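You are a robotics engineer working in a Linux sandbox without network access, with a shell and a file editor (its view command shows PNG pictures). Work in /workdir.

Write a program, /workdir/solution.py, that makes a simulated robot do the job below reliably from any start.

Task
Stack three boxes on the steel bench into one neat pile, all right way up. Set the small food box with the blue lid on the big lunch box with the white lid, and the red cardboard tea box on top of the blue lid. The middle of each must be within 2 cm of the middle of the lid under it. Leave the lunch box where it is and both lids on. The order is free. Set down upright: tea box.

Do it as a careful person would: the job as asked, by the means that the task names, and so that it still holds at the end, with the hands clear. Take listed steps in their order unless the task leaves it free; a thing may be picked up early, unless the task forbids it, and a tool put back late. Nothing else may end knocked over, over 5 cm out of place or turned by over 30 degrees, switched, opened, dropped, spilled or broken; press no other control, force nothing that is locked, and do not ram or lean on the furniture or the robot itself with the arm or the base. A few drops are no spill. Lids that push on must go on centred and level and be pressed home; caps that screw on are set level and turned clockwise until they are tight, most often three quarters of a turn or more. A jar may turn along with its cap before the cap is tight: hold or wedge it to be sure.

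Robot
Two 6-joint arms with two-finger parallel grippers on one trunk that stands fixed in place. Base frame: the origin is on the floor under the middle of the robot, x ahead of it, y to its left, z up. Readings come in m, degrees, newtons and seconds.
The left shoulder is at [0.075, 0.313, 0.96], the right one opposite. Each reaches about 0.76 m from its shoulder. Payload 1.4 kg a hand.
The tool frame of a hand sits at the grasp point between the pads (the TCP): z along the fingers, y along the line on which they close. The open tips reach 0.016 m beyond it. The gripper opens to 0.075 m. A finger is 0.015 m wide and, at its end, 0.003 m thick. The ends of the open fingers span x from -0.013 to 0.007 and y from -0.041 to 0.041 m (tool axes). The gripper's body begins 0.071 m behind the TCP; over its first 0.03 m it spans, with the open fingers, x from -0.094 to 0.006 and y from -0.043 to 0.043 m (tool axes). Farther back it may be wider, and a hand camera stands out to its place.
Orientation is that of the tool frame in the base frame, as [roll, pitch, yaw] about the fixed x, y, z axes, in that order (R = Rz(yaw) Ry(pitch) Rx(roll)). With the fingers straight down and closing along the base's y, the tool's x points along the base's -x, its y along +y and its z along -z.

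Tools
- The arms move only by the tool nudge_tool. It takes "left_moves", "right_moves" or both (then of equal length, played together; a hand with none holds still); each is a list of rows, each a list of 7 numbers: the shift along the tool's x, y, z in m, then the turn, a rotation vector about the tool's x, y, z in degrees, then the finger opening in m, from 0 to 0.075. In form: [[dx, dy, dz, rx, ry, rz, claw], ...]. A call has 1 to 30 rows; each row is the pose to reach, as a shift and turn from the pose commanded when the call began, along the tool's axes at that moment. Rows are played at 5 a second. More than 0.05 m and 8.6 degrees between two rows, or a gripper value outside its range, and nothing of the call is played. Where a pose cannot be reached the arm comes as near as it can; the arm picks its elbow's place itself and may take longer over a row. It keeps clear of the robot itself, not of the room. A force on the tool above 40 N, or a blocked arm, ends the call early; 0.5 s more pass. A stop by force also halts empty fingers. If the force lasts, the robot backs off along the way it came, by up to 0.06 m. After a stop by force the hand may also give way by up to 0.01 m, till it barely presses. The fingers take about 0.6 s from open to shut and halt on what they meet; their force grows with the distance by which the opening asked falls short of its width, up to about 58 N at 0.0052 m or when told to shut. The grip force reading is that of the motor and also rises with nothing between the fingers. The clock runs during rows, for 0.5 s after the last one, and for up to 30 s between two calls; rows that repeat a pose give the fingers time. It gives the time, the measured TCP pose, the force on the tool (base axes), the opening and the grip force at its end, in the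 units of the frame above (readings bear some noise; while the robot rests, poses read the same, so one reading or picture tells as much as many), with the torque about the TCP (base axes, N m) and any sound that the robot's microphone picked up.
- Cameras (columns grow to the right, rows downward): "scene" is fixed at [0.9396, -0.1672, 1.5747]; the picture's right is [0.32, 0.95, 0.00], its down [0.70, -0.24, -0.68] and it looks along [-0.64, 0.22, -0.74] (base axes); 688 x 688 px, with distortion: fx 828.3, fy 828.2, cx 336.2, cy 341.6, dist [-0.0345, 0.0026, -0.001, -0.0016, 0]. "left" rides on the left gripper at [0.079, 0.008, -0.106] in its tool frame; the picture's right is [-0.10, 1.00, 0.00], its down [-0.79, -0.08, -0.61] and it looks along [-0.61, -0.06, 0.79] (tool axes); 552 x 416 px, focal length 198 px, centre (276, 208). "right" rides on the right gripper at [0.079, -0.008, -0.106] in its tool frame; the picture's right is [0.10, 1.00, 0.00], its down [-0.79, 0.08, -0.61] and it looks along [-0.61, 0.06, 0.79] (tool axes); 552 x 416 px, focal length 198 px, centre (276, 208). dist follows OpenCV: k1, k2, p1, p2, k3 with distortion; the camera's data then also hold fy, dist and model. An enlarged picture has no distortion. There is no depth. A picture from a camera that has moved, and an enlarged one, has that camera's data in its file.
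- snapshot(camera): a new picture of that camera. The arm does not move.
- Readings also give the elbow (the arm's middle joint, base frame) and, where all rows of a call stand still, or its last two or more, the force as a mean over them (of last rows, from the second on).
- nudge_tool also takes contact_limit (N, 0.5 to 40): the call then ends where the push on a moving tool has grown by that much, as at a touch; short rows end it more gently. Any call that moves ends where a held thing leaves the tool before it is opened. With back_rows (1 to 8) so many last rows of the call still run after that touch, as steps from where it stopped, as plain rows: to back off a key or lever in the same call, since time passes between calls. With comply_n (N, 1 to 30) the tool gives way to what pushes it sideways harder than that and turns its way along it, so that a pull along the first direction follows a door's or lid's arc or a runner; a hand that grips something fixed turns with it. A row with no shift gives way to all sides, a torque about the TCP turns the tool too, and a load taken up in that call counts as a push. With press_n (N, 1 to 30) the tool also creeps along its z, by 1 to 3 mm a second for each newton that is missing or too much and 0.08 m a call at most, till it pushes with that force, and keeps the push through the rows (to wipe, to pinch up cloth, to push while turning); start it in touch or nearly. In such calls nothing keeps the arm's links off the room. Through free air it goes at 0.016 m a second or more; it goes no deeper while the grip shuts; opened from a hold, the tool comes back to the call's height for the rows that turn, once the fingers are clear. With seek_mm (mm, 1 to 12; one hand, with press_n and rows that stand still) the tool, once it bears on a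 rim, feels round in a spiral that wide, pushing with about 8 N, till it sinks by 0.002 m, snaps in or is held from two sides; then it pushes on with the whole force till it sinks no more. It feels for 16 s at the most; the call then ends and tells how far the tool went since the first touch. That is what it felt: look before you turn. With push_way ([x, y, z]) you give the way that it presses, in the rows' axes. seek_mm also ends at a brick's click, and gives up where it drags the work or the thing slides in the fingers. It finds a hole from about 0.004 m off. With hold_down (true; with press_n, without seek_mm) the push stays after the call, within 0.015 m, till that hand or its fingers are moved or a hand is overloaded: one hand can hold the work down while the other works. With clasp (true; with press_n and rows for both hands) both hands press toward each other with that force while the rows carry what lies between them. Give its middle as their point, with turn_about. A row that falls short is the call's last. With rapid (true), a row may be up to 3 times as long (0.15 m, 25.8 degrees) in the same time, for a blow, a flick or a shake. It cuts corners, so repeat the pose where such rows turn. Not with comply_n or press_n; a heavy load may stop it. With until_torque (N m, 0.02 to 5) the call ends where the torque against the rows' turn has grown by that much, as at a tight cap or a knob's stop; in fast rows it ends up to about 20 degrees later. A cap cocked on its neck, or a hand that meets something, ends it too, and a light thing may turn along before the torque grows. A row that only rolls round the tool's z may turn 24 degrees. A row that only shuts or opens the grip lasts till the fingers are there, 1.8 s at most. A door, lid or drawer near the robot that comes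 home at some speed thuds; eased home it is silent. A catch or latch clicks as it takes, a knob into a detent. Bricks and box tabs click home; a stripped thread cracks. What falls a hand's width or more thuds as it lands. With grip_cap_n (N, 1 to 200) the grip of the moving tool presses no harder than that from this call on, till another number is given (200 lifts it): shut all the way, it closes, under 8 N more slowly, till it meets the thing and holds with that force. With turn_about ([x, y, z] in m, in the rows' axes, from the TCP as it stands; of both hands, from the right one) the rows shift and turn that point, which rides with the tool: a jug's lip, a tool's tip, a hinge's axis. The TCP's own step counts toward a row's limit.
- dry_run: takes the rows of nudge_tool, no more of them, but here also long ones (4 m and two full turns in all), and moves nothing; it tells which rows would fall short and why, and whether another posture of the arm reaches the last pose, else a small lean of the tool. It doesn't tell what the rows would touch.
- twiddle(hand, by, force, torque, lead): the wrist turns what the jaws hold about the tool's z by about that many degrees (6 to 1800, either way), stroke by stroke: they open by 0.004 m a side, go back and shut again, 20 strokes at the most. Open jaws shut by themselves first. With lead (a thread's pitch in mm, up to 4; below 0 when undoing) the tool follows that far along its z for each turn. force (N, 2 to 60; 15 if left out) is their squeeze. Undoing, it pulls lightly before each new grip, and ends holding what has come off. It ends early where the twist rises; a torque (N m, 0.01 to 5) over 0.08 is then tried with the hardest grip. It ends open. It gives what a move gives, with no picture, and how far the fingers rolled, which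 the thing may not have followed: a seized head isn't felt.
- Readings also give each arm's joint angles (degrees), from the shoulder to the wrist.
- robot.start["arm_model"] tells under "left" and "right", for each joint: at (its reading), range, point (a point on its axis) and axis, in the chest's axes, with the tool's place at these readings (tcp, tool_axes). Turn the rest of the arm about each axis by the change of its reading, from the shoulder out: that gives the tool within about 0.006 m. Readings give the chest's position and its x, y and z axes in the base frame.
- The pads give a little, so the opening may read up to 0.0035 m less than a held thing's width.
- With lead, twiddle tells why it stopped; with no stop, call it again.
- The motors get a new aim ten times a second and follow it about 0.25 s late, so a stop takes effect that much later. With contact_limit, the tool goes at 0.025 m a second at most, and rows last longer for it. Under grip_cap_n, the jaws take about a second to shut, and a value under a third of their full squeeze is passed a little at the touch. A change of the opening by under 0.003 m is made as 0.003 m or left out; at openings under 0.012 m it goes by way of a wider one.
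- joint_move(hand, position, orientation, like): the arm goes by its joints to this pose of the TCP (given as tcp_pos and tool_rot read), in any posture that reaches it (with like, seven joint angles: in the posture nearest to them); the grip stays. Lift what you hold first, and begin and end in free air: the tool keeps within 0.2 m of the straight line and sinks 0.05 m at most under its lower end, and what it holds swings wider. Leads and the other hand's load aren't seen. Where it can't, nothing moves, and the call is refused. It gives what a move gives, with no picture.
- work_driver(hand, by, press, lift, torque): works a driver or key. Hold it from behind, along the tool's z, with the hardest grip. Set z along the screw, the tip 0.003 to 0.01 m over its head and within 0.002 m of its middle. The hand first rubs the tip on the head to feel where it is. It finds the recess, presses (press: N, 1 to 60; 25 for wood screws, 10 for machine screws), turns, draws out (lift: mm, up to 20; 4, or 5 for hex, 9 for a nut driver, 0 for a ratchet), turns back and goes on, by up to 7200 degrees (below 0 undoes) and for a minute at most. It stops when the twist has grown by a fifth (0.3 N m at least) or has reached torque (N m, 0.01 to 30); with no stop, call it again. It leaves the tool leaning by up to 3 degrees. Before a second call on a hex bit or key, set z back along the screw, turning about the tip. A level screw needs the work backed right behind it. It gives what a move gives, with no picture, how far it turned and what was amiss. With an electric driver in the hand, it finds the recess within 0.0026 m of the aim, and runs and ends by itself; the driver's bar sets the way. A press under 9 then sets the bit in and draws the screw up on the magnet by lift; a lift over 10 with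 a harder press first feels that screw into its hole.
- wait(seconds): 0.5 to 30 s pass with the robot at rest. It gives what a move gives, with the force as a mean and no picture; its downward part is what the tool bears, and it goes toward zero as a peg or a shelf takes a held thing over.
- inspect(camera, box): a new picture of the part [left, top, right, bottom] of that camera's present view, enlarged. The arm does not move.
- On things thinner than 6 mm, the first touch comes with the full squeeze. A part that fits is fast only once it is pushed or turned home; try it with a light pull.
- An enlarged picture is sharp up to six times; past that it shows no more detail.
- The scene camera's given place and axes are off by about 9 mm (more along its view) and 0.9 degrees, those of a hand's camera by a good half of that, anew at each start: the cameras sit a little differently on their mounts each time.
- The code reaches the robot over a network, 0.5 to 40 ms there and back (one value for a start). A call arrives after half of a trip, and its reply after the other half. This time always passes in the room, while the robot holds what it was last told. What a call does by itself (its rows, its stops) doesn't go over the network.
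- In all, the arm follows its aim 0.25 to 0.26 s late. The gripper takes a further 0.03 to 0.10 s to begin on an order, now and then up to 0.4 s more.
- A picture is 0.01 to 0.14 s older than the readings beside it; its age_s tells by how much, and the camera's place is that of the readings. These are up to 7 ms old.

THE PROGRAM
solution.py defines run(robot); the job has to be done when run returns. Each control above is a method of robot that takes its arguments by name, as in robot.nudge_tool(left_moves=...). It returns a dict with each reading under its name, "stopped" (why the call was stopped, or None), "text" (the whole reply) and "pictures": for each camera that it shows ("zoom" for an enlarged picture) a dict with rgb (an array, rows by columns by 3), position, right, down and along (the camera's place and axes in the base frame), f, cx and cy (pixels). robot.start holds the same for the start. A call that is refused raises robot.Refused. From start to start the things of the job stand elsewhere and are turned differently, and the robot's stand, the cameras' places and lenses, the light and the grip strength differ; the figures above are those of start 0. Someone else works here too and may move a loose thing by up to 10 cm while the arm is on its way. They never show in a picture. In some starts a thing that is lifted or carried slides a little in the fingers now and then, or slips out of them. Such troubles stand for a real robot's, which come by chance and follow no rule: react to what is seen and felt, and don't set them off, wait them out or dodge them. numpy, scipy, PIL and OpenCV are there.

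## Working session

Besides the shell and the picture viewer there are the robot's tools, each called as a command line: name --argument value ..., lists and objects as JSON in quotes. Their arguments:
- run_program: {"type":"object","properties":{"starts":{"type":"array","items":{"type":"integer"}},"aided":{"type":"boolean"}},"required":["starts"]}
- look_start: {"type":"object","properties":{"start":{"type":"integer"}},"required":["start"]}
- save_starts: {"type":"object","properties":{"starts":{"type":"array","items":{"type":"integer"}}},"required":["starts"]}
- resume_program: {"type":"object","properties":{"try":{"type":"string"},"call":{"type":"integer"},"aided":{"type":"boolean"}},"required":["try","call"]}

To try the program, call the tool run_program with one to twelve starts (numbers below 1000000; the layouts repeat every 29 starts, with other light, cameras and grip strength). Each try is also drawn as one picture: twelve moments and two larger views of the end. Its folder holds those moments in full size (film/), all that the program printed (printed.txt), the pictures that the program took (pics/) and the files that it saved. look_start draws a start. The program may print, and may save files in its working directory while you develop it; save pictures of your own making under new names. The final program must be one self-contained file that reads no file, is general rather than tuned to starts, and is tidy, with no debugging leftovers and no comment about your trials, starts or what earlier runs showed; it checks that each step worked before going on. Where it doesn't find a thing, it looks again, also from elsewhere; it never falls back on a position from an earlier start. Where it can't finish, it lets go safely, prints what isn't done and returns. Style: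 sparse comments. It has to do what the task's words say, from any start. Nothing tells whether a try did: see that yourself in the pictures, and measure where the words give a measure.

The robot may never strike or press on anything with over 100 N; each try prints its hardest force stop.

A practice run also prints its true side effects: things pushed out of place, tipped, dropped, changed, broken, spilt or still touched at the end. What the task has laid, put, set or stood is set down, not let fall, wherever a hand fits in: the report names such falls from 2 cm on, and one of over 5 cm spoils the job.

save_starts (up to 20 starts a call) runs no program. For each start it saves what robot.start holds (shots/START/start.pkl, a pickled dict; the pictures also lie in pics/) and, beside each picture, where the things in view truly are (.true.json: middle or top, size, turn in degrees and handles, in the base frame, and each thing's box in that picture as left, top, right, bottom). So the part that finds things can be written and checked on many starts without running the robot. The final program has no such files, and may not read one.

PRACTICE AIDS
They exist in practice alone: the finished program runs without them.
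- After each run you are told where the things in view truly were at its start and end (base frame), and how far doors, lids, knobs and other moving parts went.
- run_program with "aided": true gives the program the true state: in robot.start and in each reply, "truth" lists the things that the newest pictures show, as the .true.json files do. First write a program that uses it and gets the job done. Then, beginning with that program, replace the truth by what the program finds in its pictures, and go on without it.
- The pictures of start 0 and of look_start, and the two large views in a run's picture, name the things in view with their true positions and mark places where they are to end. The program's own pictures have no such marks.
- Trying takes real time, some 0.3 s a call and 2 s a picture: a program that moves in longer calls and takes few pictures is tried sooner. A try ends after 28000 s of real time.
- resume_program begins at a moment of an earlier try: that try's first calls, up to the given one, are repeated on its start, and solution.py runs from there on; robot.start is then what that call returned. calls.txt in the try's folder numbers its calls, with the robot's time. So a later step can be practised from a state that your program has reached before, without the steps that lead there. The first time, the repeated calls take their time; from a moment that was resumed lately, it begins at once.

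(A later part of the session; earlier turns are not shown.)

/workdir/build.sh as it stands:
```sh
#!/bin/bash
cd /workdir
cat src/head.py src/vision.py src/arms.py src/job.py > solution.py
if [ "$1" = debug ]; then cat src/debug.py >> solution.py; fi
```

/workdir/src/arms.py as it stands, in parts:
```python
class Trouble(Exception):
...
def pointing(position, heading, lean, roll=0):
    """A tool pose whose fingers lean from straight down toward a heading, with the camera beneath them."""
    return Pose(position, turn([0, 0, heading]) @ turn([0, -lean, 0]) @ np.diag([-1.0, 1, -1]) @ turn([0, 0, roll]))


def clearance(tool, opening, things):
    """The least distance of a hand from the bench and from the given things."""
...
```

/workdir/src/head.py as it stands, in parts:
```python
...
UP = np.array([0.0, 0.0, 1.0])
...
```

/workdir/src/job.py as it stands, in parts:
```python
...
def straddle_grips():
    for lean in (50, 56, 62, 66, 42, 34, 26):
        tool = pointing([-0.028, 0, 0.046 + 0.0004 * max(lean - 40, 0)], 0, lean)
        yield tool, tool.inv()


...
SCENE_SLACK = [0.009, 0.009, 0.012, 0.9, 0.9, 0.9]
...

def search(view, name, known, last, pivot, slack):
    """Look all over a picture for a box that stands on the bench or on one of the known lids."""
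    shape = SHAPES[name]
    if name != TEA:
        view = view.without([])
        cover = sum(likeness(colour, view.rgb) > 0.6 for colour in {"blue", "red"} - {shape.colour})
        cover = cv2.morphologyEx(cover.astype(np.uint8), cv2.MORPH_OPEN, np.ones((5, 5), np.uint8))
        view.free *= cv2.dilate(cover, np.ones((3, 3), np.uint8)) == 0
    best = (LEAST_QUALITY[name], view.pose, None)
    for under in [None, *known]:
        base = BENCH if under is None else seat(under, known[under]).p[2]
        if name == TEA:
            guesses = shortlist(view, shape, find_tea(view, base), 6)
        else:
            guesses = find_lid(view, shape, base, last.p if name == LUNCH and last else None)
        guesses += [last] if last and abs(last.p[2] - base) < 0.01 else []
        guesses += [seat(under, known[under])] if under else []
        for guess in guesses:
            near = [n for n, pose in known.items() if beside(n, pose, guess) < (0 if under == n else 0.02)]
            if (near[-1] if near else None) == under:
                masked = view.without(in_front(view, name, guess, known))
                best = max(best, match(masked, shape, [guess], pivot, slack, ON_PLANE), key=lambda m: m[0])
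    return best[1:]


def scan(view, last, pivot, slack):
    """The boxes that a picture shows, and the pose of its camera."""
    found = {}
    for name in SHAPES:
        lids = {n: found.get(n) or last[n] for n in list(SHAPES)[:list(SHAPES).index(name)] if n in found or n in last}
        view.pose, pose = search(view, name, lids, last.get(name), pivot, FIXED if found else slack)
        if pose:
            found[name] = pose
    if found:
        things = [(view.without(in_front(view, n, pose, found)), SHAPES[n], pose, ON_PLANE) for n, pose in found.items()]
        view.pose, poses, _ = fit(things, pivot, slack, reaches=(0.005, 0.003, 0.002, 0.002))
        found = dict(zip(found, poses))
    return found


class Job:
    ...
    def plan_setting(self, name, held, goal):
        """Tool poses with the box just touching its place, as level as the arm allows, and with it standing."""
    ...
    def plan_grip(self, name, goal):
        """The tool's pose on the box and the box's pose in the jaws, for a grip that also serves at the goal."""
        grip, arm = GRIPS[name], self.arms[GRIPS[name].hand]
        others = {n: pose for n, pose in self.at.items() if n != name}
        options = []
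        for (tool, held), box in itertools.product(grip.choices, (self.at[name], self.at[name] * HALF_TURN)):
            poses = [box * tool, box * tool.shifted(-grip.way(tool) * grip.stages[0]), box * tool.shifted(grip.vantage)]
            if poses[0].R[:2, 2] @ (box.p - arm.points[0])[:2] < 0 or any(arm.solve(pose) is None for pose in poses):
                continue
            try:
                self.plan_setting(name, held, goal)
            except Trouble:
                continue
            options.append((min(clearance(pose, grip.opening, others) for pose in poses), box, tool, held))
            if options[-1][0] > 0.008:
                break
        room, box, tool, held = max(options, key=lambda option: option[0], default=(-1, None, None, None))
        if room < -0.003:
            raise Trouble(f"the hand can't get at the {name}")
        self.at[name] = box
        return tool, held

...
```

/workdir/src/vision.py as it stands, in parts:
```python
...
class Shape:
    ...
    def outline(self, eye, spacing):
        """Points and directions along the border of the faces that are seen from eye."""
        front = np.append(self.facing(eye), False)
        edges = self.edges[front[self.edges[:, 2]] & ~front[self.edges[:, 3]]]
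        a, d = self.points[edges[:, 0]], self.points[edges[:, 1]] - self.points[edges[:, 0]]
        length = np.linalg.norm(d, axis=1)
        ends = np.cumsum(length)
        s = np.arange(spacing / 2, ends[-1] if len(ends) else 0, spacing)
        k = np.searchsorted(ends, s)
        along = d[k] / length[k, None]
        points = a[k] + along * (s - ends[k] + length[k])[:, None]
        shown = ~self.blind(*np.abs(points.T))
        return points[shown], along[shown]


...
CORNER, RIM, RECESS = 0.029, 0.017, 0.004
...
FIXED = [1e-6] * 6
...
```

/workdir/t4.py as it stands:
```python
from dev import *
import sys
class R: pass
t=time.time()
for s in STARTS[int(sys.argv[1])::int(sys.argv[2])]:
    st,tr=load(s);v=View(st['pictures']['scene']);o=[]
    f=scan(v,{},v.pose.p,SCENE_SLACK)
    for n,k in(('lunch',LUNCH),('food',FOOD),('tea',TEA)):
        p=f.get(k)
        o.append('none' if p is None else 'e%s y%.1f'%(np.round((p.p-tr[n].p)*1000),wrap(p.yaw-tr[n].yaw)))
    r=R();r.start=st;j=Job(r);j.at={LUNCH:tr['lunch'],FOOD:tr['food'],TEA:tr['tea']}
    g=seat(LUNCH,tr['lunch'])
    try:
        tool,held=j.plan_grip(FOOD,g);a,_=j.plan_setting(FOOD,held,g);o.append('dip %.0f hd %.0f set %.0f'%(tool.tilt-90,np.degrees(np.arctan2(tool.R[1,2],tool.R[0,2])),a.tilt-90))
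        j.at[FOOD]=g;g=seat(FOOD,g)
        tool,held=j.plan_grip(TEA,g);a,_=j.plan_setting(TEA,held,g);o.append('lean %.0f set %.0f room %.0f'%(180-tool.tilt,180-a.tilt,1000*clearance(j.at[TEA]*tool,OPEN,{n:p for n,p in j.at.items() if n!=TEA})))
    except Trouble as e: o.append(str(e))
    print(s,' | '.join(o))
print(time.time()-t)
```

View /workdir/v/a.png

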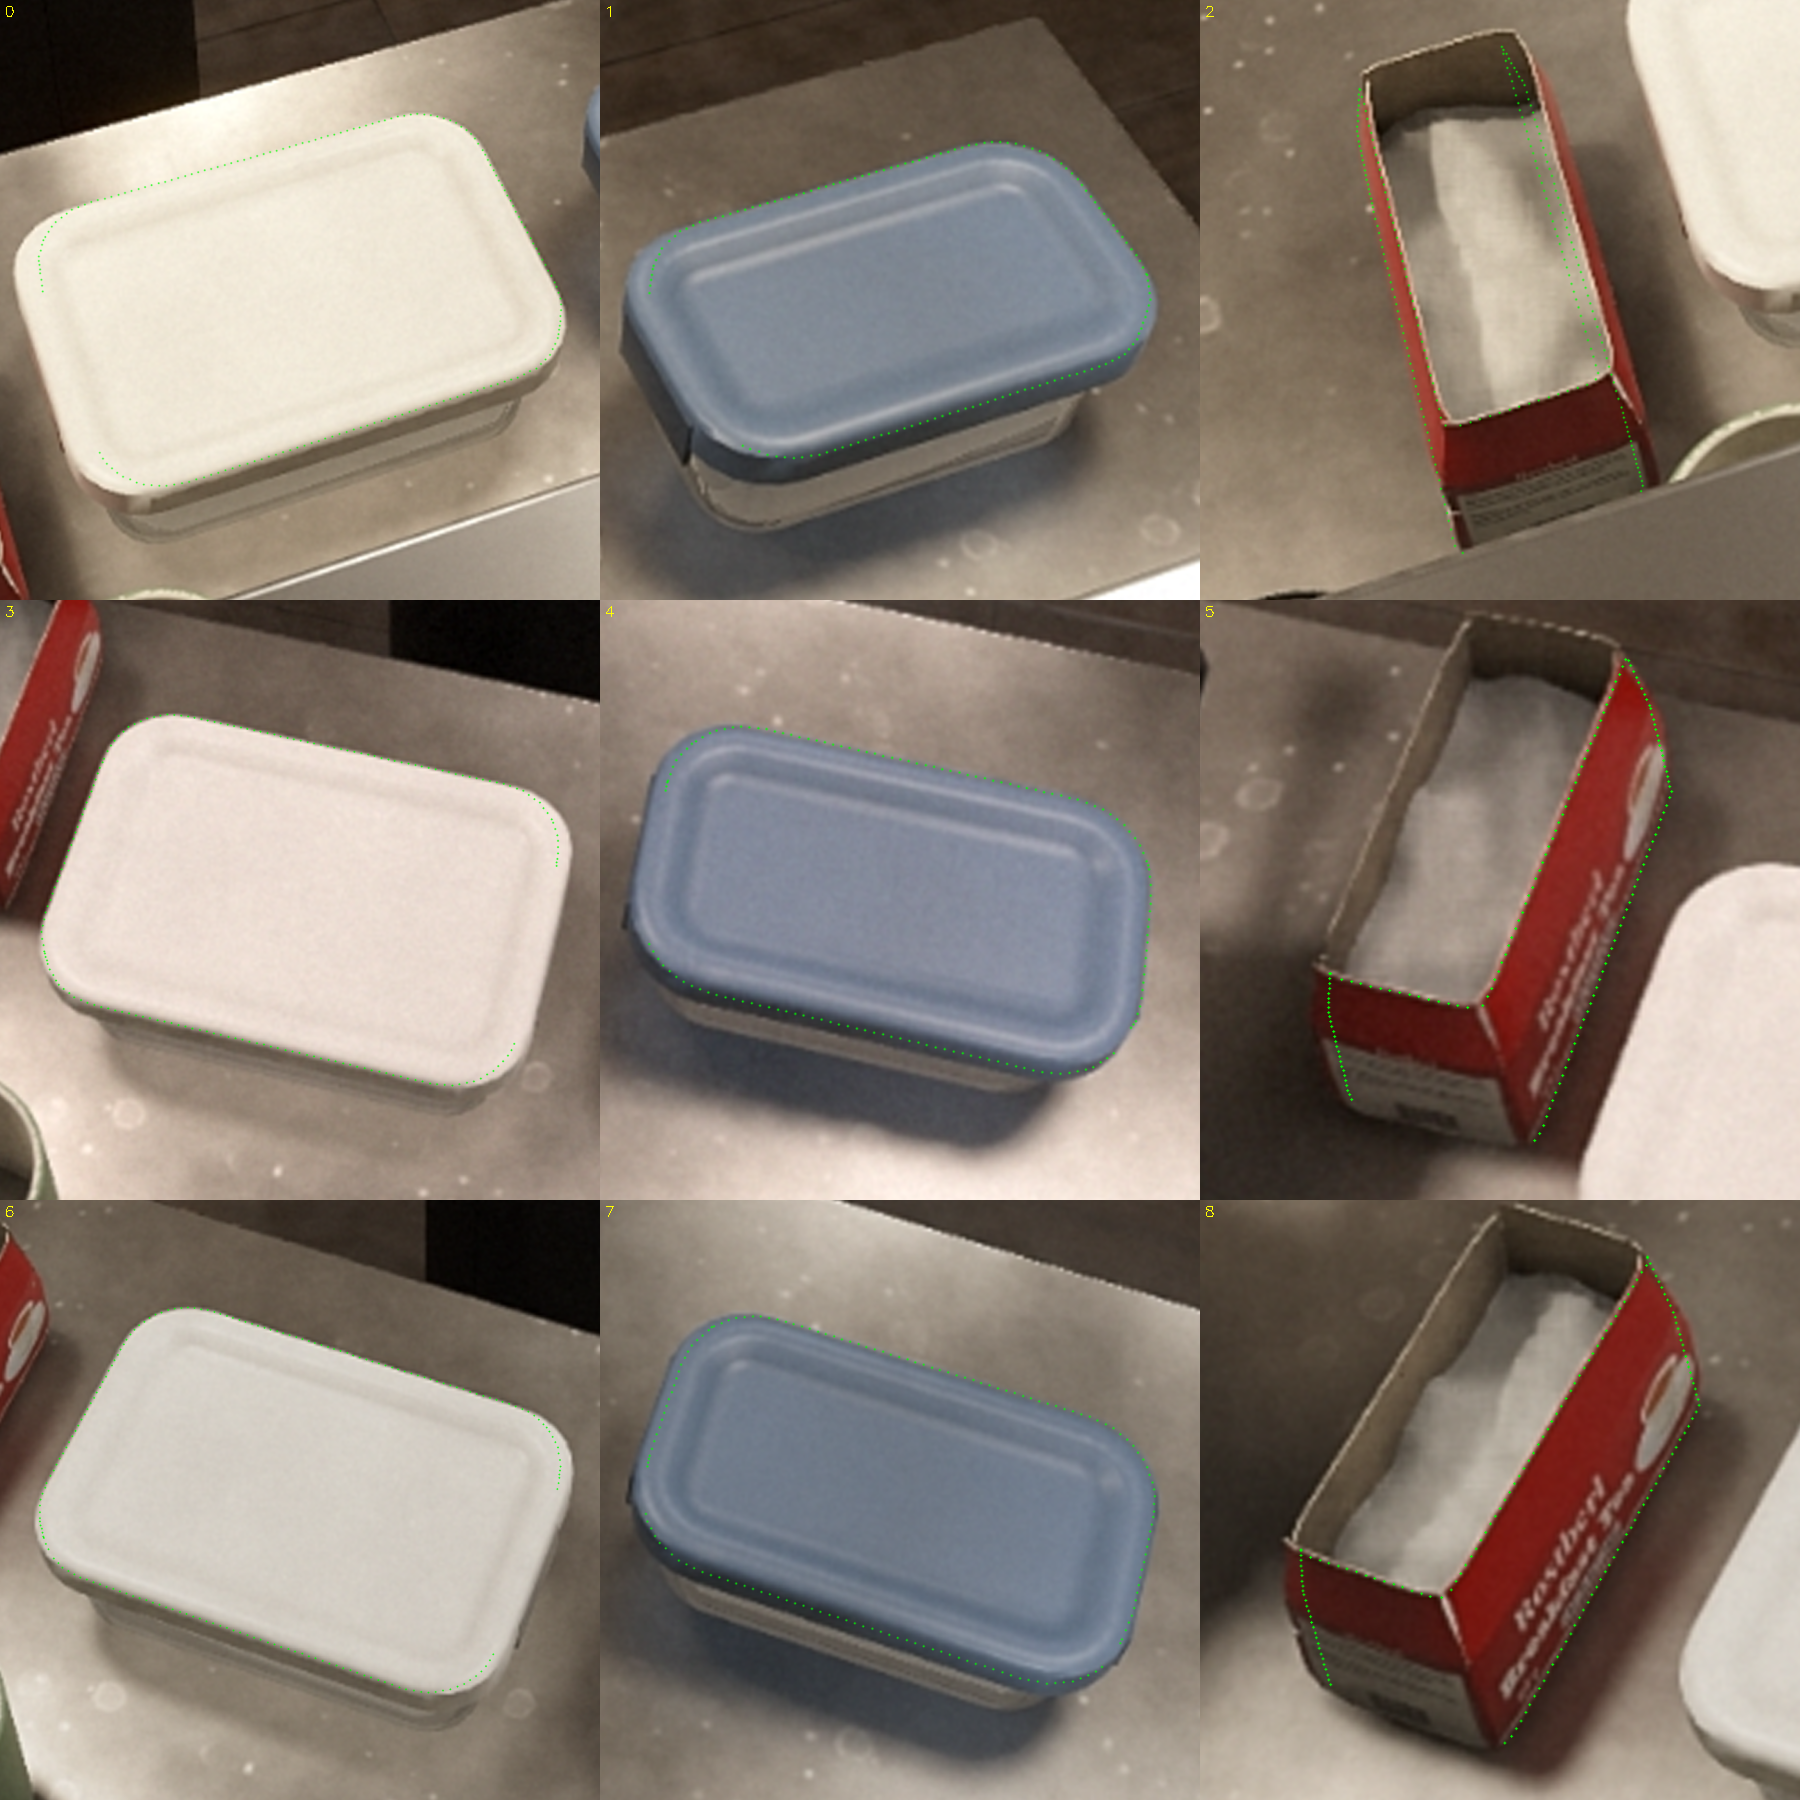

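```bash
cd /workdir && python3 - <<'E'
s=open('src/vision.py').read()
s=s.replace('''        shown = ~self.blind(*np.abs(points.T))
        return points[shown], along[shown]
''','''        if self.colour == "white":
            # A shaded skirt leaves the edge of the bright top as the only clear one.
            low = points[:, 2] < self.height - RIM + 1e-6
            points, along = np.vstack([points, points[low] + UP * (RIM - 0.003)]), np.vstack([along, along[low]])
        shown = ~self.blind(*np.abs(points.T))
        return points[shown], along[shown]
''')
open('src/vision.py','w').write(s)
s=open('src/job.py').read()
s=s.replace("def search(view, name, known, last, pivot, slack):","def search(view, name, known, last, pivot, slack):")
s=s.replace("pivot, FIXED if found else slack)","pivot, FIXED if found or slack is SCENE_SLACK else slack)")
s=s.replace("reaches=(0.005, 0.003, 0.002, 0.002))","reaches=(0.003, 0.003, 0.002, 0.002))")
s=s.replace('''    for lean in (50, 56, 62, 66, 42, 34, 26):
        tool = pointing([-0.028, 0, 0.046 + 0.0004 * max(lean - 40, 0)], 0, lean)
''','''    for lean, higher in itertools.product((50, 56, 62, 66, 42, 34, 26), (0, 0.007)):
        tool = pointing([-0.028, 0, 0.048 + 0.0003 * max(lean - 40, 0) + higher], 0, lean)
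''')
s=s.replace('''                self.plan_setting(name, held, goal)
            except Trouble:
                continue
            options.append((min(clearance(pose, grip.opening, others) for pose in poses), box, tool, held))
            if options[-1][0] > 0.008:
                break
        room, box, tool, held = max(options, key=lambda option: option[0], default=(-1, None, None, None))
        if room < -0.003:
            raise Trouble(f"the hand can't get at the {name}")
''','''                slant = (self.plan_setting(name, held, goal)[0] * held).tilt
            except Trouble:
                continue
            room = min(clearance(pose, grip.opening, others) for pose in poses)
            if room > -0.003:
                options.append((max(0.008 - room, 0) + 0.001 * max(slant - 2 * grip.tilts[0], 0), box, tool, held))
                if options[-1][0] < 0.0005:
                    break
        if not options:
            raise Trouble(f"the hand can't get at the {name}")
        _, box, tool, held = min(options, key=lambda option: option[0])
''')
open('src/job.py','w').write(s)
E
(OMP_NUM_THREADS=1 python3 t4.py 0 2 > /tmp/a.txt 2>&1 & OMP_NUM_THREADS=1 python3 t4.py 1 2 > /tmp/b.txt 2>&1; wait); sort -n /tmp/a.txt /tmp/b.txt | sed 's/ *-\?0\.\]/]/g; s/  */ /g'; ./build.sh debug
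```

```text
0 e[-10. -17.] y0.6 | e[-12. -17.] y0.6 | e[-11. -18.] y1.5 | dip 16 hd 60 set 6 | lean 42 set 42 room 6
1 e[ 6. -19.] y0.2 | e[ 5. -17.] y0.2 | e[ 8. -22.] y0.3 | dip 16 hd 60 set 6 | lean 50 set 50 room 36
2 e[-7. 17.] y-0.1 | e[-7. 14.] y0.2 | e[-8. 19.] y-0.0 | dip 16 hd 52 set 6 | lean 50 set 50 room 36
3 e[-2. 8.] y0.2 | e[-3. 12.] y0.1 | e[-2. 6.] y0.7 | dip 16 hd 60 set 6 | lean 50 set 50 room 36
4 e[-18. -8.] y0.2 | e[-18. -7.] y0.1 | e[-19. -9.] y0.6 | dip 16 hd 60 set 6 | lean 50 set 50 room 36
5 e[-20. -7.] y0.4 | e[-22. -7.] y0.3 | e[-23. -4.] y0.0 | dip 16 hd 52 set 6 | lean 50 set 50 room 30
6 e[-2. -1.] y-0.5 | e[ 0. 0.] y-0.7 | none | dip 16 hd 60 set 6 | lean 50 set 50 room 36
7 e[-3. -6.] y-0.2 | e[-3. -4.] y-0.2 | e[-5. -6.] y-0.3 | dip 16 hd 60 set 6 | lean 50 set 50 room 23
8 e[ 2. -15.] y0.3 | e[ 0. -13.] y0.6 | e[ 3. -17.] y0.8 | dip 12 hd 52 set 6 | lean 50 set 50 room 36
9 e[-5. 11.] y0.2 | e[-7. 13.] y-0.6 | none | dip 12 hd 52 set 6 | lean 50 set 50 room 36
10 e[12. 7.] y-0.5 | e[12. 4.] y-0.2 | e[11. 9.] y-1.1 | dip 12 hd 52 set 6 | lean 50 set 50 room 36
11 e[-12. -7.] y0.3 | e[-13. -7.] y0.2 | none | dip 16 hd 52 set 6 | lean 50 set 50 room 36
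12 e[-5. 30.] y0.6 | e[-6. 21.] y-0.1 | e[-4. 34.] y0.2 | dip 12 hd 60 set 6 | lean 62 set 62 room 13
13 e[-15. -14.] y-0.8 | e[-12. -13.] y-1.0 | e[-19. -13.] y-0.9 | dip 16 hd 52 set 6 | lean 50 set 50 room 36
14 e[ 12. -11.] y0.9 | e[ 7. -9.] y1.1 | e[ 15. -13.] y1.7 | dip 16 hd 60 set 6 | lean 50 set 50 room 24
15 e[-11. -18.] y-0.2 | e[-11. -15.] y-0.2 | e[-13. -20.] y-0.1 | dip 12 hd 52 set 6 | lean 50 set 50 room 36
16 e[-20. -12.] y0.8 | e[-23. -12.] y0.7 | e[-16. -11.] y1.0 | dip 16 hd 60 set 6 | lean 50 set 50 room 36
17 e[21. 9.] y-0.2 | e[19. 12.] y-0.5 | e[21. 9.] y-0.5 | dip 12 hd 60 set 6 | lean 62 set 62 room 13
18 e[-6. 1.] y-0.3 | e[-5. 2.] y-0.4 | e[-11. 3.] y-0.5 | dip 12 hd 52 set 6 | lean 50 set 50 room 33
19 e[12. 12.] y0.4 | e[10. 9.] y0.3 | e[15. 13.] y0.1 | dip 16 hd 52 set 6 | lean 50 set 50 room 36
20 e[ 1. -5.] y0.6 | e[-1. -3.] y0.4 | e[ 3. -8.] y0.8 | dip 16 hd 52 set 6 | lean 50 set 50 room 36
21 e[-24. 1.] y-1.2 | e[-18. 4.] y-1.3 | e[-25. 0.] y-1.8 | dip 16 hd 60 set 6 | lean 56 set 56 room 1
23 e[ -1. -12.] y0.1 | e[-1. -9.] y0.1 | e[ -3. -13.] y0.3 | dip 16 hd 52 set 6 | lean 50 set 50 room 36
24 e[-7. -2.] y-0.4 | e[-5. -5.] y-0.5 | e[-9. -2.] y-0.1 | dip 16 hd 60 set 6 | lean 50 set 50 room 33
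25 e[13. 8.] y0.9 | e[ 8. 10.] y1.2 | e[18. 8.] y1.3 | dip 12 hd 52 set 6 | lean 50 set 50 room 36
27 e[ 7. -6.] y0.2 | e[ 7. -5.] y-0.0 | e[ 4. -4.] y-0.3 | dip 20 hd 52 set 6 | lean 50 set 50 room 36
28 e[15. -4.] y-0.2 | e[16. -2.] y-0.2 | e[11. -6.] y0.2 | dip 16 hd 52 set 6 | lean 50 set 50 room 36
29 e[-9. -4.] y0.7 | e[-11. -2.] y0.1 | e[-8. -6.] y0.9 | dip 16 hd 60 set 6 | lean 42 set 42 room 6
30 e[ 2. -14.] y0.3 | e[ 1. -11.] y0.4 | e[ 4. -18.] y0.5 | dip 16 hd 60 set 6 | lean 50 set 50 room 36
31 e[-2. 12.] y0.3 | e[-4. 9.] y0.2 | e[ 2. 13.] y1.2 | dip 16 hd 52 set 6 | lean 50 set 50 room 36
32 e[ -0. -22.] y0.1 | e[ -0. -19.] y-0.1 | e[ -2. -28.] y-0.2 | dip 16 hd 60 set 6 | lean 50 set 50 room 36
33 e[-11. 33.] y1.7 | e[-17. 22.] y1.7 | e[-5. 41.] y2.4 | dip 16 hd 60 set 6 | lean 50 set 50 room 36
34 e[ 2. 7.] y0.3 | e[ 1. 9.] y0.4 | e[-0. 11.] y0.2 | dip 16 hd 52 set 6 | lean 50 set 50 room 30
35 e[-12. -16.] y-1.1 | e[ -8. -13.] y-0.6 | e[-17. -17.] y-1.2 | dip 16 hd 60 set 6 | lean 50 set 50 room 36
36 e[-20. -3.] y-0.5 | e[-17. 0.] y-0.4 | e[-24. -6.] y-2.4 | dip 16 hd 60 set 6 | lean 50 set 50 room 23
37 e[-3. -8.] y0.2 | e[-4. -9.] y0.0 | e[ -6. -10.] y0.0 | dip 12 hd 52 set 6 | lean 50 set 50 room 36
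38 e[13. -8.] y0.1 | e[13. -5.] y0.3 | e[ 12. -13.] y-4.0 | dip 12 hd 52 set 6 | lean 50 set 50 room 36
39 e[-7. 12.] y0.3 | e[-8. 8.] y0.2 | e[-8. 9.] y2.4 | dip 12 hd 52 set 6 | lean 50 set 50 room 36
54.3174831867218
55.12045383453369
```

```bash
cd /workdir; ls; cat build.sh; wc -l src/*.py; cat src/head.py src/vision.py
```

```text
base.py
build.sh
dev.py
exp.py
kin.py
log.txt
mont.py
pics
runs
shots
show_truth.py
solution.py
src
start0
t1.py
t10.py
t2.py
t3.py
t3b.py
t4.py
t5.py
t6.py
t7.py
t8.py
t9.py
v
#!/bin/bash
cd /workdir
cat src/head.py src/vision.py src/arms.py src/job.py > solution.py
if [ "$1" = debug ]; then cat src/debug.py >> solution.py; fi
  153 src/arms.py
   78 src/debug.py
   61 src/head.py
  351 src/job.py
  330 src/vision.py
  973 total
"""Stack the food box on the lunch box and the tea box on the food box."""
import copy
import itertools

import cv2
import numpy as np
from scipy.ndimage import gaussian_filter1d
from scipy.spatial.transform import Rotation

BENCH = 0.80
HIGH = 1.04
OPEN = 0.075
TIP = np.array([0.0, 0.0, 0.016])
UP = np.array([0.0, 0.0, 1.0])
HANDS = ("left", "right")


def turn(degrees):
    return Rotation.from_rotvec(degrees, degrees=True).as_matrix()


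def rotvec(R):
    return Rotation.from_matrix(R).as_rotvec(degrees=True)


def wrap(angle, period=180.0):
    return (angle + period / 2) % period - period / 2


class Pose:
    def __init__(self, p, R=np.eye(3)):
        self.p, self.R = np.array(p, float), np.array(R, float)

    @classmethod
    def upright(cls, x, y, z, yaw):
        return cls([x, y, z], turn([0, 0, yaw]))

    def __mul__(self, other):
        return Pose(self(other.p), self.R @ other.R)

    def __call__(self, points):
        return np.asarray(points, float) @ self.R.T + self.p

    def inv(self):
        return Pose(-self.R.T @ self.p, self.R.T)

    def shifted(self, d):
        return Pose(self.p + d, self.R)

    def turned(self, R, about):
        return Pose(about + R @ (self.p - about), R @ self.R)

    @property
    def yaw(self):
        return np.degrees(np.arctan2(self.R[1, 0], self.R[0, 0]))

    @property
    def tilt(self):
        return np.degrees(np.arccos(np.clip(self.R[2, 2], -1, 1)))


def ring(half_length, half_width, radius, z, steps=6):
    points = []
    for k, (sx, sy) in enumerate([(1, 1), (-1, 1), (-1, -1), (1, -1)]):
        for a in np.radians(90 * k + np.linspace(0, 90, steps)):
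            points.append([sx * (half_length - radius) + radius * np.cos(a),
                           sy * (half_width - radius) + radius * np.sin(a), z])
    return np.array(points)


class Shape:
    """The coloured skin of a thing, lofted through rings from the bottom up."""

    def __init__(self, colour, rings, capped=True, blind=None):
        self.colour, self.blind = colour, blind
        self.points = np.vstack(rings)
        self.half = np.abs(self.points[:, :2]).max(0)
        self.height = self.points[:, 2].max()
        n = len(rings[0])
        self.faces = [[k * n + i, k * n + (i + 1) % n, (k + 1) * n + (i + 1) % n, (k + 1) * n + i]
                      for k in range(len(rings) - 1) for i in range(n)]
        if capped:
            self.faces.append(list(range(len(self.points) - n, len(self.points))))
        corners = [self.points[f] for f in self.faces]
        self.centres = np.array([c.mean(0) for c in corners])
        self.normals = np.array([np.cross(c, np.roll(c, -1, 0)).sum(0) for c in corners])
        owner = {(a, b): k for k, f in enumerate(self.faces) for a, b in zip(f, f[1:] + f[:1])}
        self.edges = np.array([(a, b, k, owner.get((b, a), -1)) for (a, b), k in owner.items()])

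    def facing(self, eye):
        return ((eye - self.centres) * self.normals).sum(1) > 0

    def outline(self, eye, spacing):
        """Points and directions along the border of the faces that are seen from eye."""
        front = np.append(self.facing(eye), False)
        edges = self.edges[front[self.edges[:, 2]] & ~front[self.edges[:, 3]]]
        a, d = self.points[edges[:, 0]], self.points[edges[:, 1]] - self.points[edges[:, 0]]
        length = np.linalg.norm(d, axis=1)
        ends = np.cumsum(length)
        s = np.arange(spacing / 2, ends[-1] if len(ends) else 0, spacing)
        k = np.searchsorted(ends, s)
        along = d[k] / length[k, None]
        points = a[k] + along * (s - ends[k] + length[k])[:, None]
        if self.colour == "white":
            # A shaded skirt leaves the edge of the bright top as the only clear one.
            low = points[:, 2] < self.height - RIM + 1e-6
            points, along = np.vstack([points, points[low] + UP * (RIM - 0.003)]), np.vstack([along, along[low]])
        shown = ~self.blind(*np.abs(points.T))
        return points[shown], along[shown]


def lid(colour, length, width, top, tab):
    a, b, r = length / 2, width / 2, CORNER
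    rings = [ring(a - inset, b - inset, r - inset, top - depth)
             for inset, depth in [(0, RIM), (0, 0.004), (0.001, 0.0012), (0.004, 0)]]
    return Shape(colour, rings, blind=lambda x, y, z: (y < tab) & (x > a - 0.01) & (z < top - 0.012))


def finger(side, opening):
    rings = []
    for z, back, thick in [(-0.070, -0.094, 0.023), (-0.055, -0.094, 0.023), (-0.037, -0.052, 0.016),
                           (-0.012, -0.030, 0.007), (0.016, -0.006, 0.003)]:
        lo, hi = sorted([side * opening / 2, side * (opening / 2 + thick)])
        rings.append(np.array([[0.006, hi, z], [back, hi, z], [back, lo, z], [0.006, lo, z]]))
    return Shape("dark", rings, blind=lambda x, y, z: z > 0.03)


def block(*spans):
    return np.array(list(itertools.product(*spans)))


def hand_parts(opening):
    """Corner points of convex pieces that make up a hand, in its tool frame."""
    parts = [finger(side, opening).points[k:k + 8] for side in (-1, 1) for k in range(0, 16, 4)]
    return parts + [block((-0.094, 0.007), (-0.052, 0.052), (-0.090, -0.060)),
                    block((-0.075, -0.012), (-0.030, 0.030), (-0.180, -0.090))]


CORNER, RIM, RECESS = 0.029, 0.017, 0.004
SHAPES = {
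    "lunch box": lid("white", 0.200, 0.135, 0.070, tab=0.040),
    "food box": lid("blue", 0.170, 0.098, 0.068, tab=0.034),
    "tea box": Shape("red", [ring(0.0685, 0.031, 0.002, 0.001, 2), ring(0.0675, 0.029, 0.002, 0.051, 2),
                             ring(0.067, 0.024, 0.002, 0.077, 2)], capped=False,
                     blind=lambda x, y, z: (x > 0.06) & (y < 0.028) & (z < 0.01)),
}
LUNCH, FOOD, TEA = SHAPES
CAMERA = block((0.070, 0.102), (-0.022, 0.022), (-0.135, -0.103))
FIXED = [1e-6] * 6


def ramp(v, lo, hi):
    return np.clip((v - lo) / (hi - lo), 0, 1)


def likeness(colour, rgb):
    r, g, b = rgb[..., 0], rgb[..., 1], rgb[..., 2]
    if colour == "blue":
        return ramp((b - r) / (b + r + 20), -0.03, 0.10) * ramp((b - g) / (b + g + 20), -0.02, 0.015)
    if colour == "red":
        return ramp((r - g) / (r + g + 15), 0.15, 0.40) * ramp((g - b) / (r + 15), 0.20, 0.10)
    if colour == "white":
        return ramp(g, 60, 190) * ramp((rgb.max(-1) - rgb.min(-1)) / (g + 20), 0.34, 0.20)
    return ramp(rgb.mean(-1), 150, 20)


class View:
    """A picture with the pose of its camera (x right, y down, z along the view)."""

    def __init__(self, picture, pose=None):
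        self.rgb = np.asarray(picture["rgb"], np.float32)
        self.f = np.array([picture["f"], picture.get("fy", picture["f"])], float)
        self.centre = np.array([picture["cx"], picture["cy"]], float) - 0.5
        self.dist = picture.get("dist")
        axes = np.column_stack([picture["right"], picture["down"], picture["along"]])
        self.given = Pose(picture["position"], Rotation.from_matrix(axes).as_matrix())
        self.pose = self.given if pose is None else pose
        self.free = np.ones(self.rgb.shape[:2], np.float32)

    def project(self, points, pose=None):
        d = (pose or self.pose).inv()(points)
        uv = d[..., :2] / np.maximum(d[..., 2:], 1e-3)
        if self.dist is not None:
            k1, k2, p1, p2, _ = self.dist
            x, y = np.clip(uv[..., 0], -1, 1), np.clip(uv[..., 1], -1, 1)
            r2 = x * x + y * y
            k = k1 * r2 + k2 * r2 * r2
            uv = uv + np.stack([x * k + 2 * p1 * x * y + p2 * (r2 + 2 * x * x),
                                y * k + p1 * (r2 + 2 * y * y) + 2 * p2 * x * y], -1)
        return np.clip(uv * self.f + self.centre, -2e4, 2e4)

    def on_plane(self, pixel, z):
        ray = self.pose.R @ np.append((pixel - self.centre) / self.f, 1.0)
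        return self.pose.p + ray * (z - self.pose.p[2]) / min(ray[2], -1e-3)

    def sample(self, image, pixels):
        pixels = pixels.astype(np.float32)
        return cv2.remap(image, pixels[..., 0], pixels[..., 1], cv2.INTER_LINEAR)

    def without(self, hulls):
        view = copy.copy(self)
        view.free = self.free.copy()
        for points in hulls:
            view.hide(points)
        return view

    def hide(self, points, margin=2):
        points = points[self.pose.inv()(points)[:, 2] > 0.01]
        if len(points) > 2:
            hull = cv2.convexHull(self.project(points).astype(np.int32))
            cv2.fillConvexPoly(self.free, hull, 0.0)
            cv2.polylines(self.free, [hull], True, 0.0, 2 * margin + 1)

    def silhouette(self, shape, pose, camera=None):
        """The shape's pixels, at half the picture's size."""
        camera = camera or self.pose
        mask = np.zeros(self.free[::2, ::2].shape, np.uint8)
        if camera.inv()(pose(shape.points))[:, 2].min() < 0.02:
            return mask
        pixels = np.round(self.project(pose(shape.points), camera) * 4).astype(np.int32)
        for k in np.flatnonzero(shape.facing(pose.inv()(camera.p))):
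            cv2.fillConvexPoly(mask, pixels[shape.faces[k]], 1, shift=3)
        return mask


def find_edges(view, camera, shape, pose, reach):
    """For points on the outline: the way to the colour's edge in m, and its gradient."""
    local, along = shape.outline(pose.inv()(camera.p), 0.003)
    points = pose(local)
    if len(points) == 0:
        return points, points, np.zeros(0), np.zeros(0), np.zeros(0)
    pixels = view.project(points, camera)
    slopes = np.stack([view.project(points + 1e-4 * e, camera) - pixels for e in np.eye(3)], -1) / 1e-4
    tangent = np.einsum("nij,nj->ni", slopes, along @ pose.R.T)
    length = np.linalg.norm(tangent, axis=1) + 1e-9
    tangent /= length[:, None]
    normal = np.column_stack([-tangent[:, 1], tangent[:, 0]])
    gradient = np.einsum("ni,nij->nj", normal, slopes)
    scale = np.linalg.norm(gradient, axis=1) + 1e-9
    pitch = np.clip(0.0005 * scale, 0.5, 1.5)
    half = int(np.clip(reach * np.median(scale / pitch), 3, 60))
    steps = np.arange(-half - 5, half + 6)
    line = pixels[:, None] + (steps[None] * pitch[:, None])[..., None] * normal[:, None]
    rgb = sum(view.sample(view.rgb, line + k * (pitch[:, None] * tangent)[:, None]) for k in (-3, -1.5, 0, 1.5, 3)) / 5
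    free = view.sample(view.free, line) > 0.99
    like = likeness(shape.colour, rgb)
    change = np.linalg.norm(gaussian_filter1d(rgb, 1.0, axis=1, order=1), axis=2)
    i = np.arange(5, len(steps) - 5)
    inside = (like[:, i - 3] + like[:, i - 5]) / 2
    drop = inside - (like[:, i + 3] + like[:, i + 5]) / 2
    strength = change[:, i] ** 2 / (change[:, i] ** 2 + 20)
    score = strength * inside * (0.5 + 0.5 * np.clip(3 * drop, -1, 1) if shape.colour == "white" else drop)
    score *= (change[:, i] >= change[:, i - 1]) & (change[:, i] >= change[:, i + 1])
    score *= free[:, i - 5] & free[:, i] & free[:, i + 5]
    best = (score * (1 - 0.5 * (steps[i] / half) ** 2)).argmax(1)
    rows, j = np.arange(len(best)), best + 5
    lo, mid, hi = change[rows, j - 1], change[rows, j], change[rows, j + 1]
    offset = (steps[j] + np.clip(0.5 * (lo - hi) / np.minimum(lo - 2 * mid + hi, -1e-6), -0.5, 0.5)) * pitch
    seen = free[:, half + 5] * np.clip(length / scale, 0, 1)
    return points, gradient / scale[:, None], offset / scale, ramp(score[rows, best], 0.04, 0.22) * seen, seen


def fit(things, pivot, slack, reaches=(0.012, 0.008, 0.005, 0.003, 0.002, 0.002)):
    """Adjust camera and things to the picture's edges.

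    things holds (view, shape, pose, slack), all views being of one picture. A slack gives
    the doubt in x, y, z (m) and about them (degrees).
    Returns the camera's pose, the things' poses and the share of each outline that met an edge.
    """
    poses = [things[0][0].pose] + [thing[2] for thing in things]
    sigma = np.concatenate([slack] + [thing[3] for thing in things]) * np.tile([1, 1, 1] + [np.pi / 180] * 3, len(poses))
    total = np.zeros(len(sigma))
    for reach in reaches:
        rows, gaps, weights, spans = [], [], [], []
        for k, (view, shape, _, _) in enumerate(things, 1):
            points, g, gap, weight, seen = find_edges(view, poses[0], shape, poses[k], reach)
            J = np.zeros((len(gap), len(sigma)))
            J[:, :6] = -np.hstack([g, np.cross(points - pivot - total[:3], g)])
            J[:, 6 * k:6 * k + 6] = np.hstack([g, np.cross(points - poses[k].p, g)])
            rows.append(J * sigma), gaps.append(gap), weights.append(weight), spans.append(seen)
        J, gap, weight = np.vstack(rows), np.concatenate(gaps), np.concatenate(weights)
        step = np.zeros(len(sigma))
        for tolerance in reach * np.array([1.0, 0.6, 0.4, 0.3, 0.25, 0.25]):
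            w = weight / (1 + ((gap - J @ step) / tolerance) ** 2) ** 2 / max(0.0012, reach / 3) ** 2
            step = np.linalg.solve(J.T @ (J * w[:, None]) + np.eye(len(sigma)), J.T @ (w * gap) - total / sigma)
        step *= sigma
        centres = [pivot + total[:3]] + [pose.p for pose in poses[1:]]
        poses = [pose.turned(turn(np.degrees(d[3:])), c).shifted(d[:3])
                 for pose, c, d in zip(poses, centres, step.reshape(-1, 6))]
        total += step
    support = [(w * np.exp(-(g / 0.0025) ** 4)).sum() / (s.sum() + 15) for g, w, s in zip(gaps, weights, spans)]
    return poses[0], poses[1:], support


def find_lid(view, shape, base, near=None, count=3):
    """Rough upright poses of a lid, best first, from a top view of the picture."""
    cell = 0.003
    xs, ys = np.arange(0.18, 0.82, cell), np.arange(-0.70, 0.60, cell)
    if near is not None:
        xs, ys = (np.arange(c - 0.3, c + 0.3, cell) for c in near[:2])
    grid = np.stack([*np.meshgrid(xs, ys), np.full((len(ys), len(xs)), base + shape.height - 0.004)], -1)
    pixels = view.project(grid)
    rgb = view.sample(cv2.GaussianBlur(view.rgb, (0, 0), 1.0), pixels)
    free = cv2.erode((view.sample(view.free, pixels) > 0.99).astype(np.float32), np.ones((3, 3)))
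    like = likeness(shape.colour, rgb)
    gx, gy = (cv2.Sobel(rgb, cv2.CV_32F, dx, 1 - dx) / 8 for dx in (1, 0))
    size = np.sqrt((gx * gx + gy * gy).sum(2))
    edge = size / (size + 6) * free
    cos2, sin2 = (gx * gx - gy * gy).sum(2) / (size ** 2 + 1), (2 * gx * gy).sum(2) / (size ** 2 + 1)
    plain = ramp(like, 0.1, 0.6 if shape.colour == 'blue' else 1.0) * (1 - ramp(size, 10, 30)) * free
    n = int((np.hypot(*shape.half) + 0.015) / cell)
    u, v = np.meshgrid(*[np.arange(-n, n + 1) * cell] * 2)

    def mean(image, kernel):
        return cv2.filter2D(image, -1, (kernel / np.abs(kernel).sum()).astype(np.float32),
                            borderType=cv2.BORDER_CONSTANT)

    best, best_yaw = np.zeros_like(like), np.zeros_like(like)
    for yaw in range(0, 180, 6):
        d = outline_distance(np.stack([u, v], -1) @ turn([0, 0, yaw])[:2, :2], shape.half, CORNER)
        rim, core = np.exp(-(d / 0.004) ** 2), 1.0 * (d < -0.006)
        way = 2 * np.arctan2(*np.gradient(d))
        shown = mean(free, core)
        filled = mean(plain, core) / (shown + 0.05)
        border = mean(edge * cos2, rim * np.cos(way)) * np.abs(rim * np.cos(way)).sum() / rim.sum()
        border += mean(edge * sin2, rim * np.sin(way)) * np.abs(rim * np.sin(way)).sum() / rim.sum()
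        score = filled ** 2 * np.maximum(border, 0) / (mean(free, rim) + 0.25) * (shown > 0.2)
        best_yaw[score > best] = yaw
        best = np.maximum(best, score)
    if near is not None:
        best *= np.linalg.norm(grid[..., :2] - near[:2], axis=-1) < 0.18
    found, least = [], max(0.02, 0.65 * best.max())
    for _ in range(count):
        i, j = np.unravel_index(best.argmax(), best.shape)
        if best[i, j] > least:
            found.append(Pose.upright(xs[j], ys[i], base, best_yaw[i, j]))
        cv2.circle(best, (int(j), int(i)), 10, 0, -1)
    return found


def outline_distance(xy, half, radius):
    q = np.abs(xy) - (np.asarray(half) - radius)
    return np.linalg.norm(np.maximum(q, 0), axis=-1) + np.minimum(q.max(-1), 0) - radius


def find_tea(view, base):
    """Rough upright poses of the tea box at the largest red patches."""
    red = cv2.morphologyEx((likeness("red", view.rgb) * view.free > 0.6).astype(np.uint8),
                           cv2.MORPH_CLOSE, np.ones((5, 5), np.uint8))
    _, _, stats, centres = cv2.connectedComponentsWithStats(red)
    areas, found = stats[1:, cv2.CC_STAT_AREA], []
    for k in [k for k in np.argsort(-areas)[:3] if areas[k] > max(60, areas.max() / 5)]:
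        x, y, _ = view.on_plane(centres[k + 1], base + 0.045)
        if 0.15 < x < 0.85 and abs(y) < 0.75:
            found += [pose for yaw in range(0, 180, 15) for pose in around(Pose.upright(x, y, base, yaw), 0.06, 0.015)]
    return found


def around(pose, reach, step, angles=(0,)):
    steps = np.arange(-round(reach / step), round(reach / step) + 1) * step
    return [Pose(pose.p + [dx, dy, 0], turn([0, 0, angle]) @ pose.R)
            for dx in steps for dy in steps for angle in angles if np.hypot(dx, dy) <= reach + 1e-6]


def shortlist(view, shape, poses, count):
    """The poses whose silhouettes stand out best from their surroundings in the shape's colour."""
    like, scores = likeness(shape.colour, view.rgb)[::2, ::2], []
    free = view.free[::2, ::2]
    for pose in poses:
        inside = view.silhouette(shape, pose)
        x, y, w, h = cv2.boundingRect(inside)
        window = np.s_[max(y - 6, 0):y + h + 6, max(x - 6, 0):x + w + 6]
        inside = inside[window]
        outside = (cv2.dilate(inside, np.ones((11, 11), np.uint8)) - inside) * free[window]
        inside = inside * free[window]
        scores.append((like[window] * inside).sum() / (inside.sum() + 50)
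                      - (like[window] * outside).sum() / (outside.sum() + 1))
    return [poses[k] for k in np.argsort(scores)[::-1][:count]]


def match(view, shape, poses, pivot, camera_slack, slack):
    """The best fit from several first guesses: its quality, the camera's pose and the thing's pose."""
    like = ramp(likeness(shape.colour, view.rgb), 0.1, 0.5)[::2, ::2]
    best = (0.0, view.pose, None)
    for guess in poses:
        camera, (pose,), (support,) = fit([(view, shape, guess, slack)], pivot, camera_slack)
        inside = view.silhouette(shape, pose, camera) * view.free[::2, ::2]
        quality = support * ramp((like * inside).sum() / (inside.sum() + 30), 0.2, 0.6)
        if quality > best[0]:
            best = (quality, camera, pose)
    return best
```

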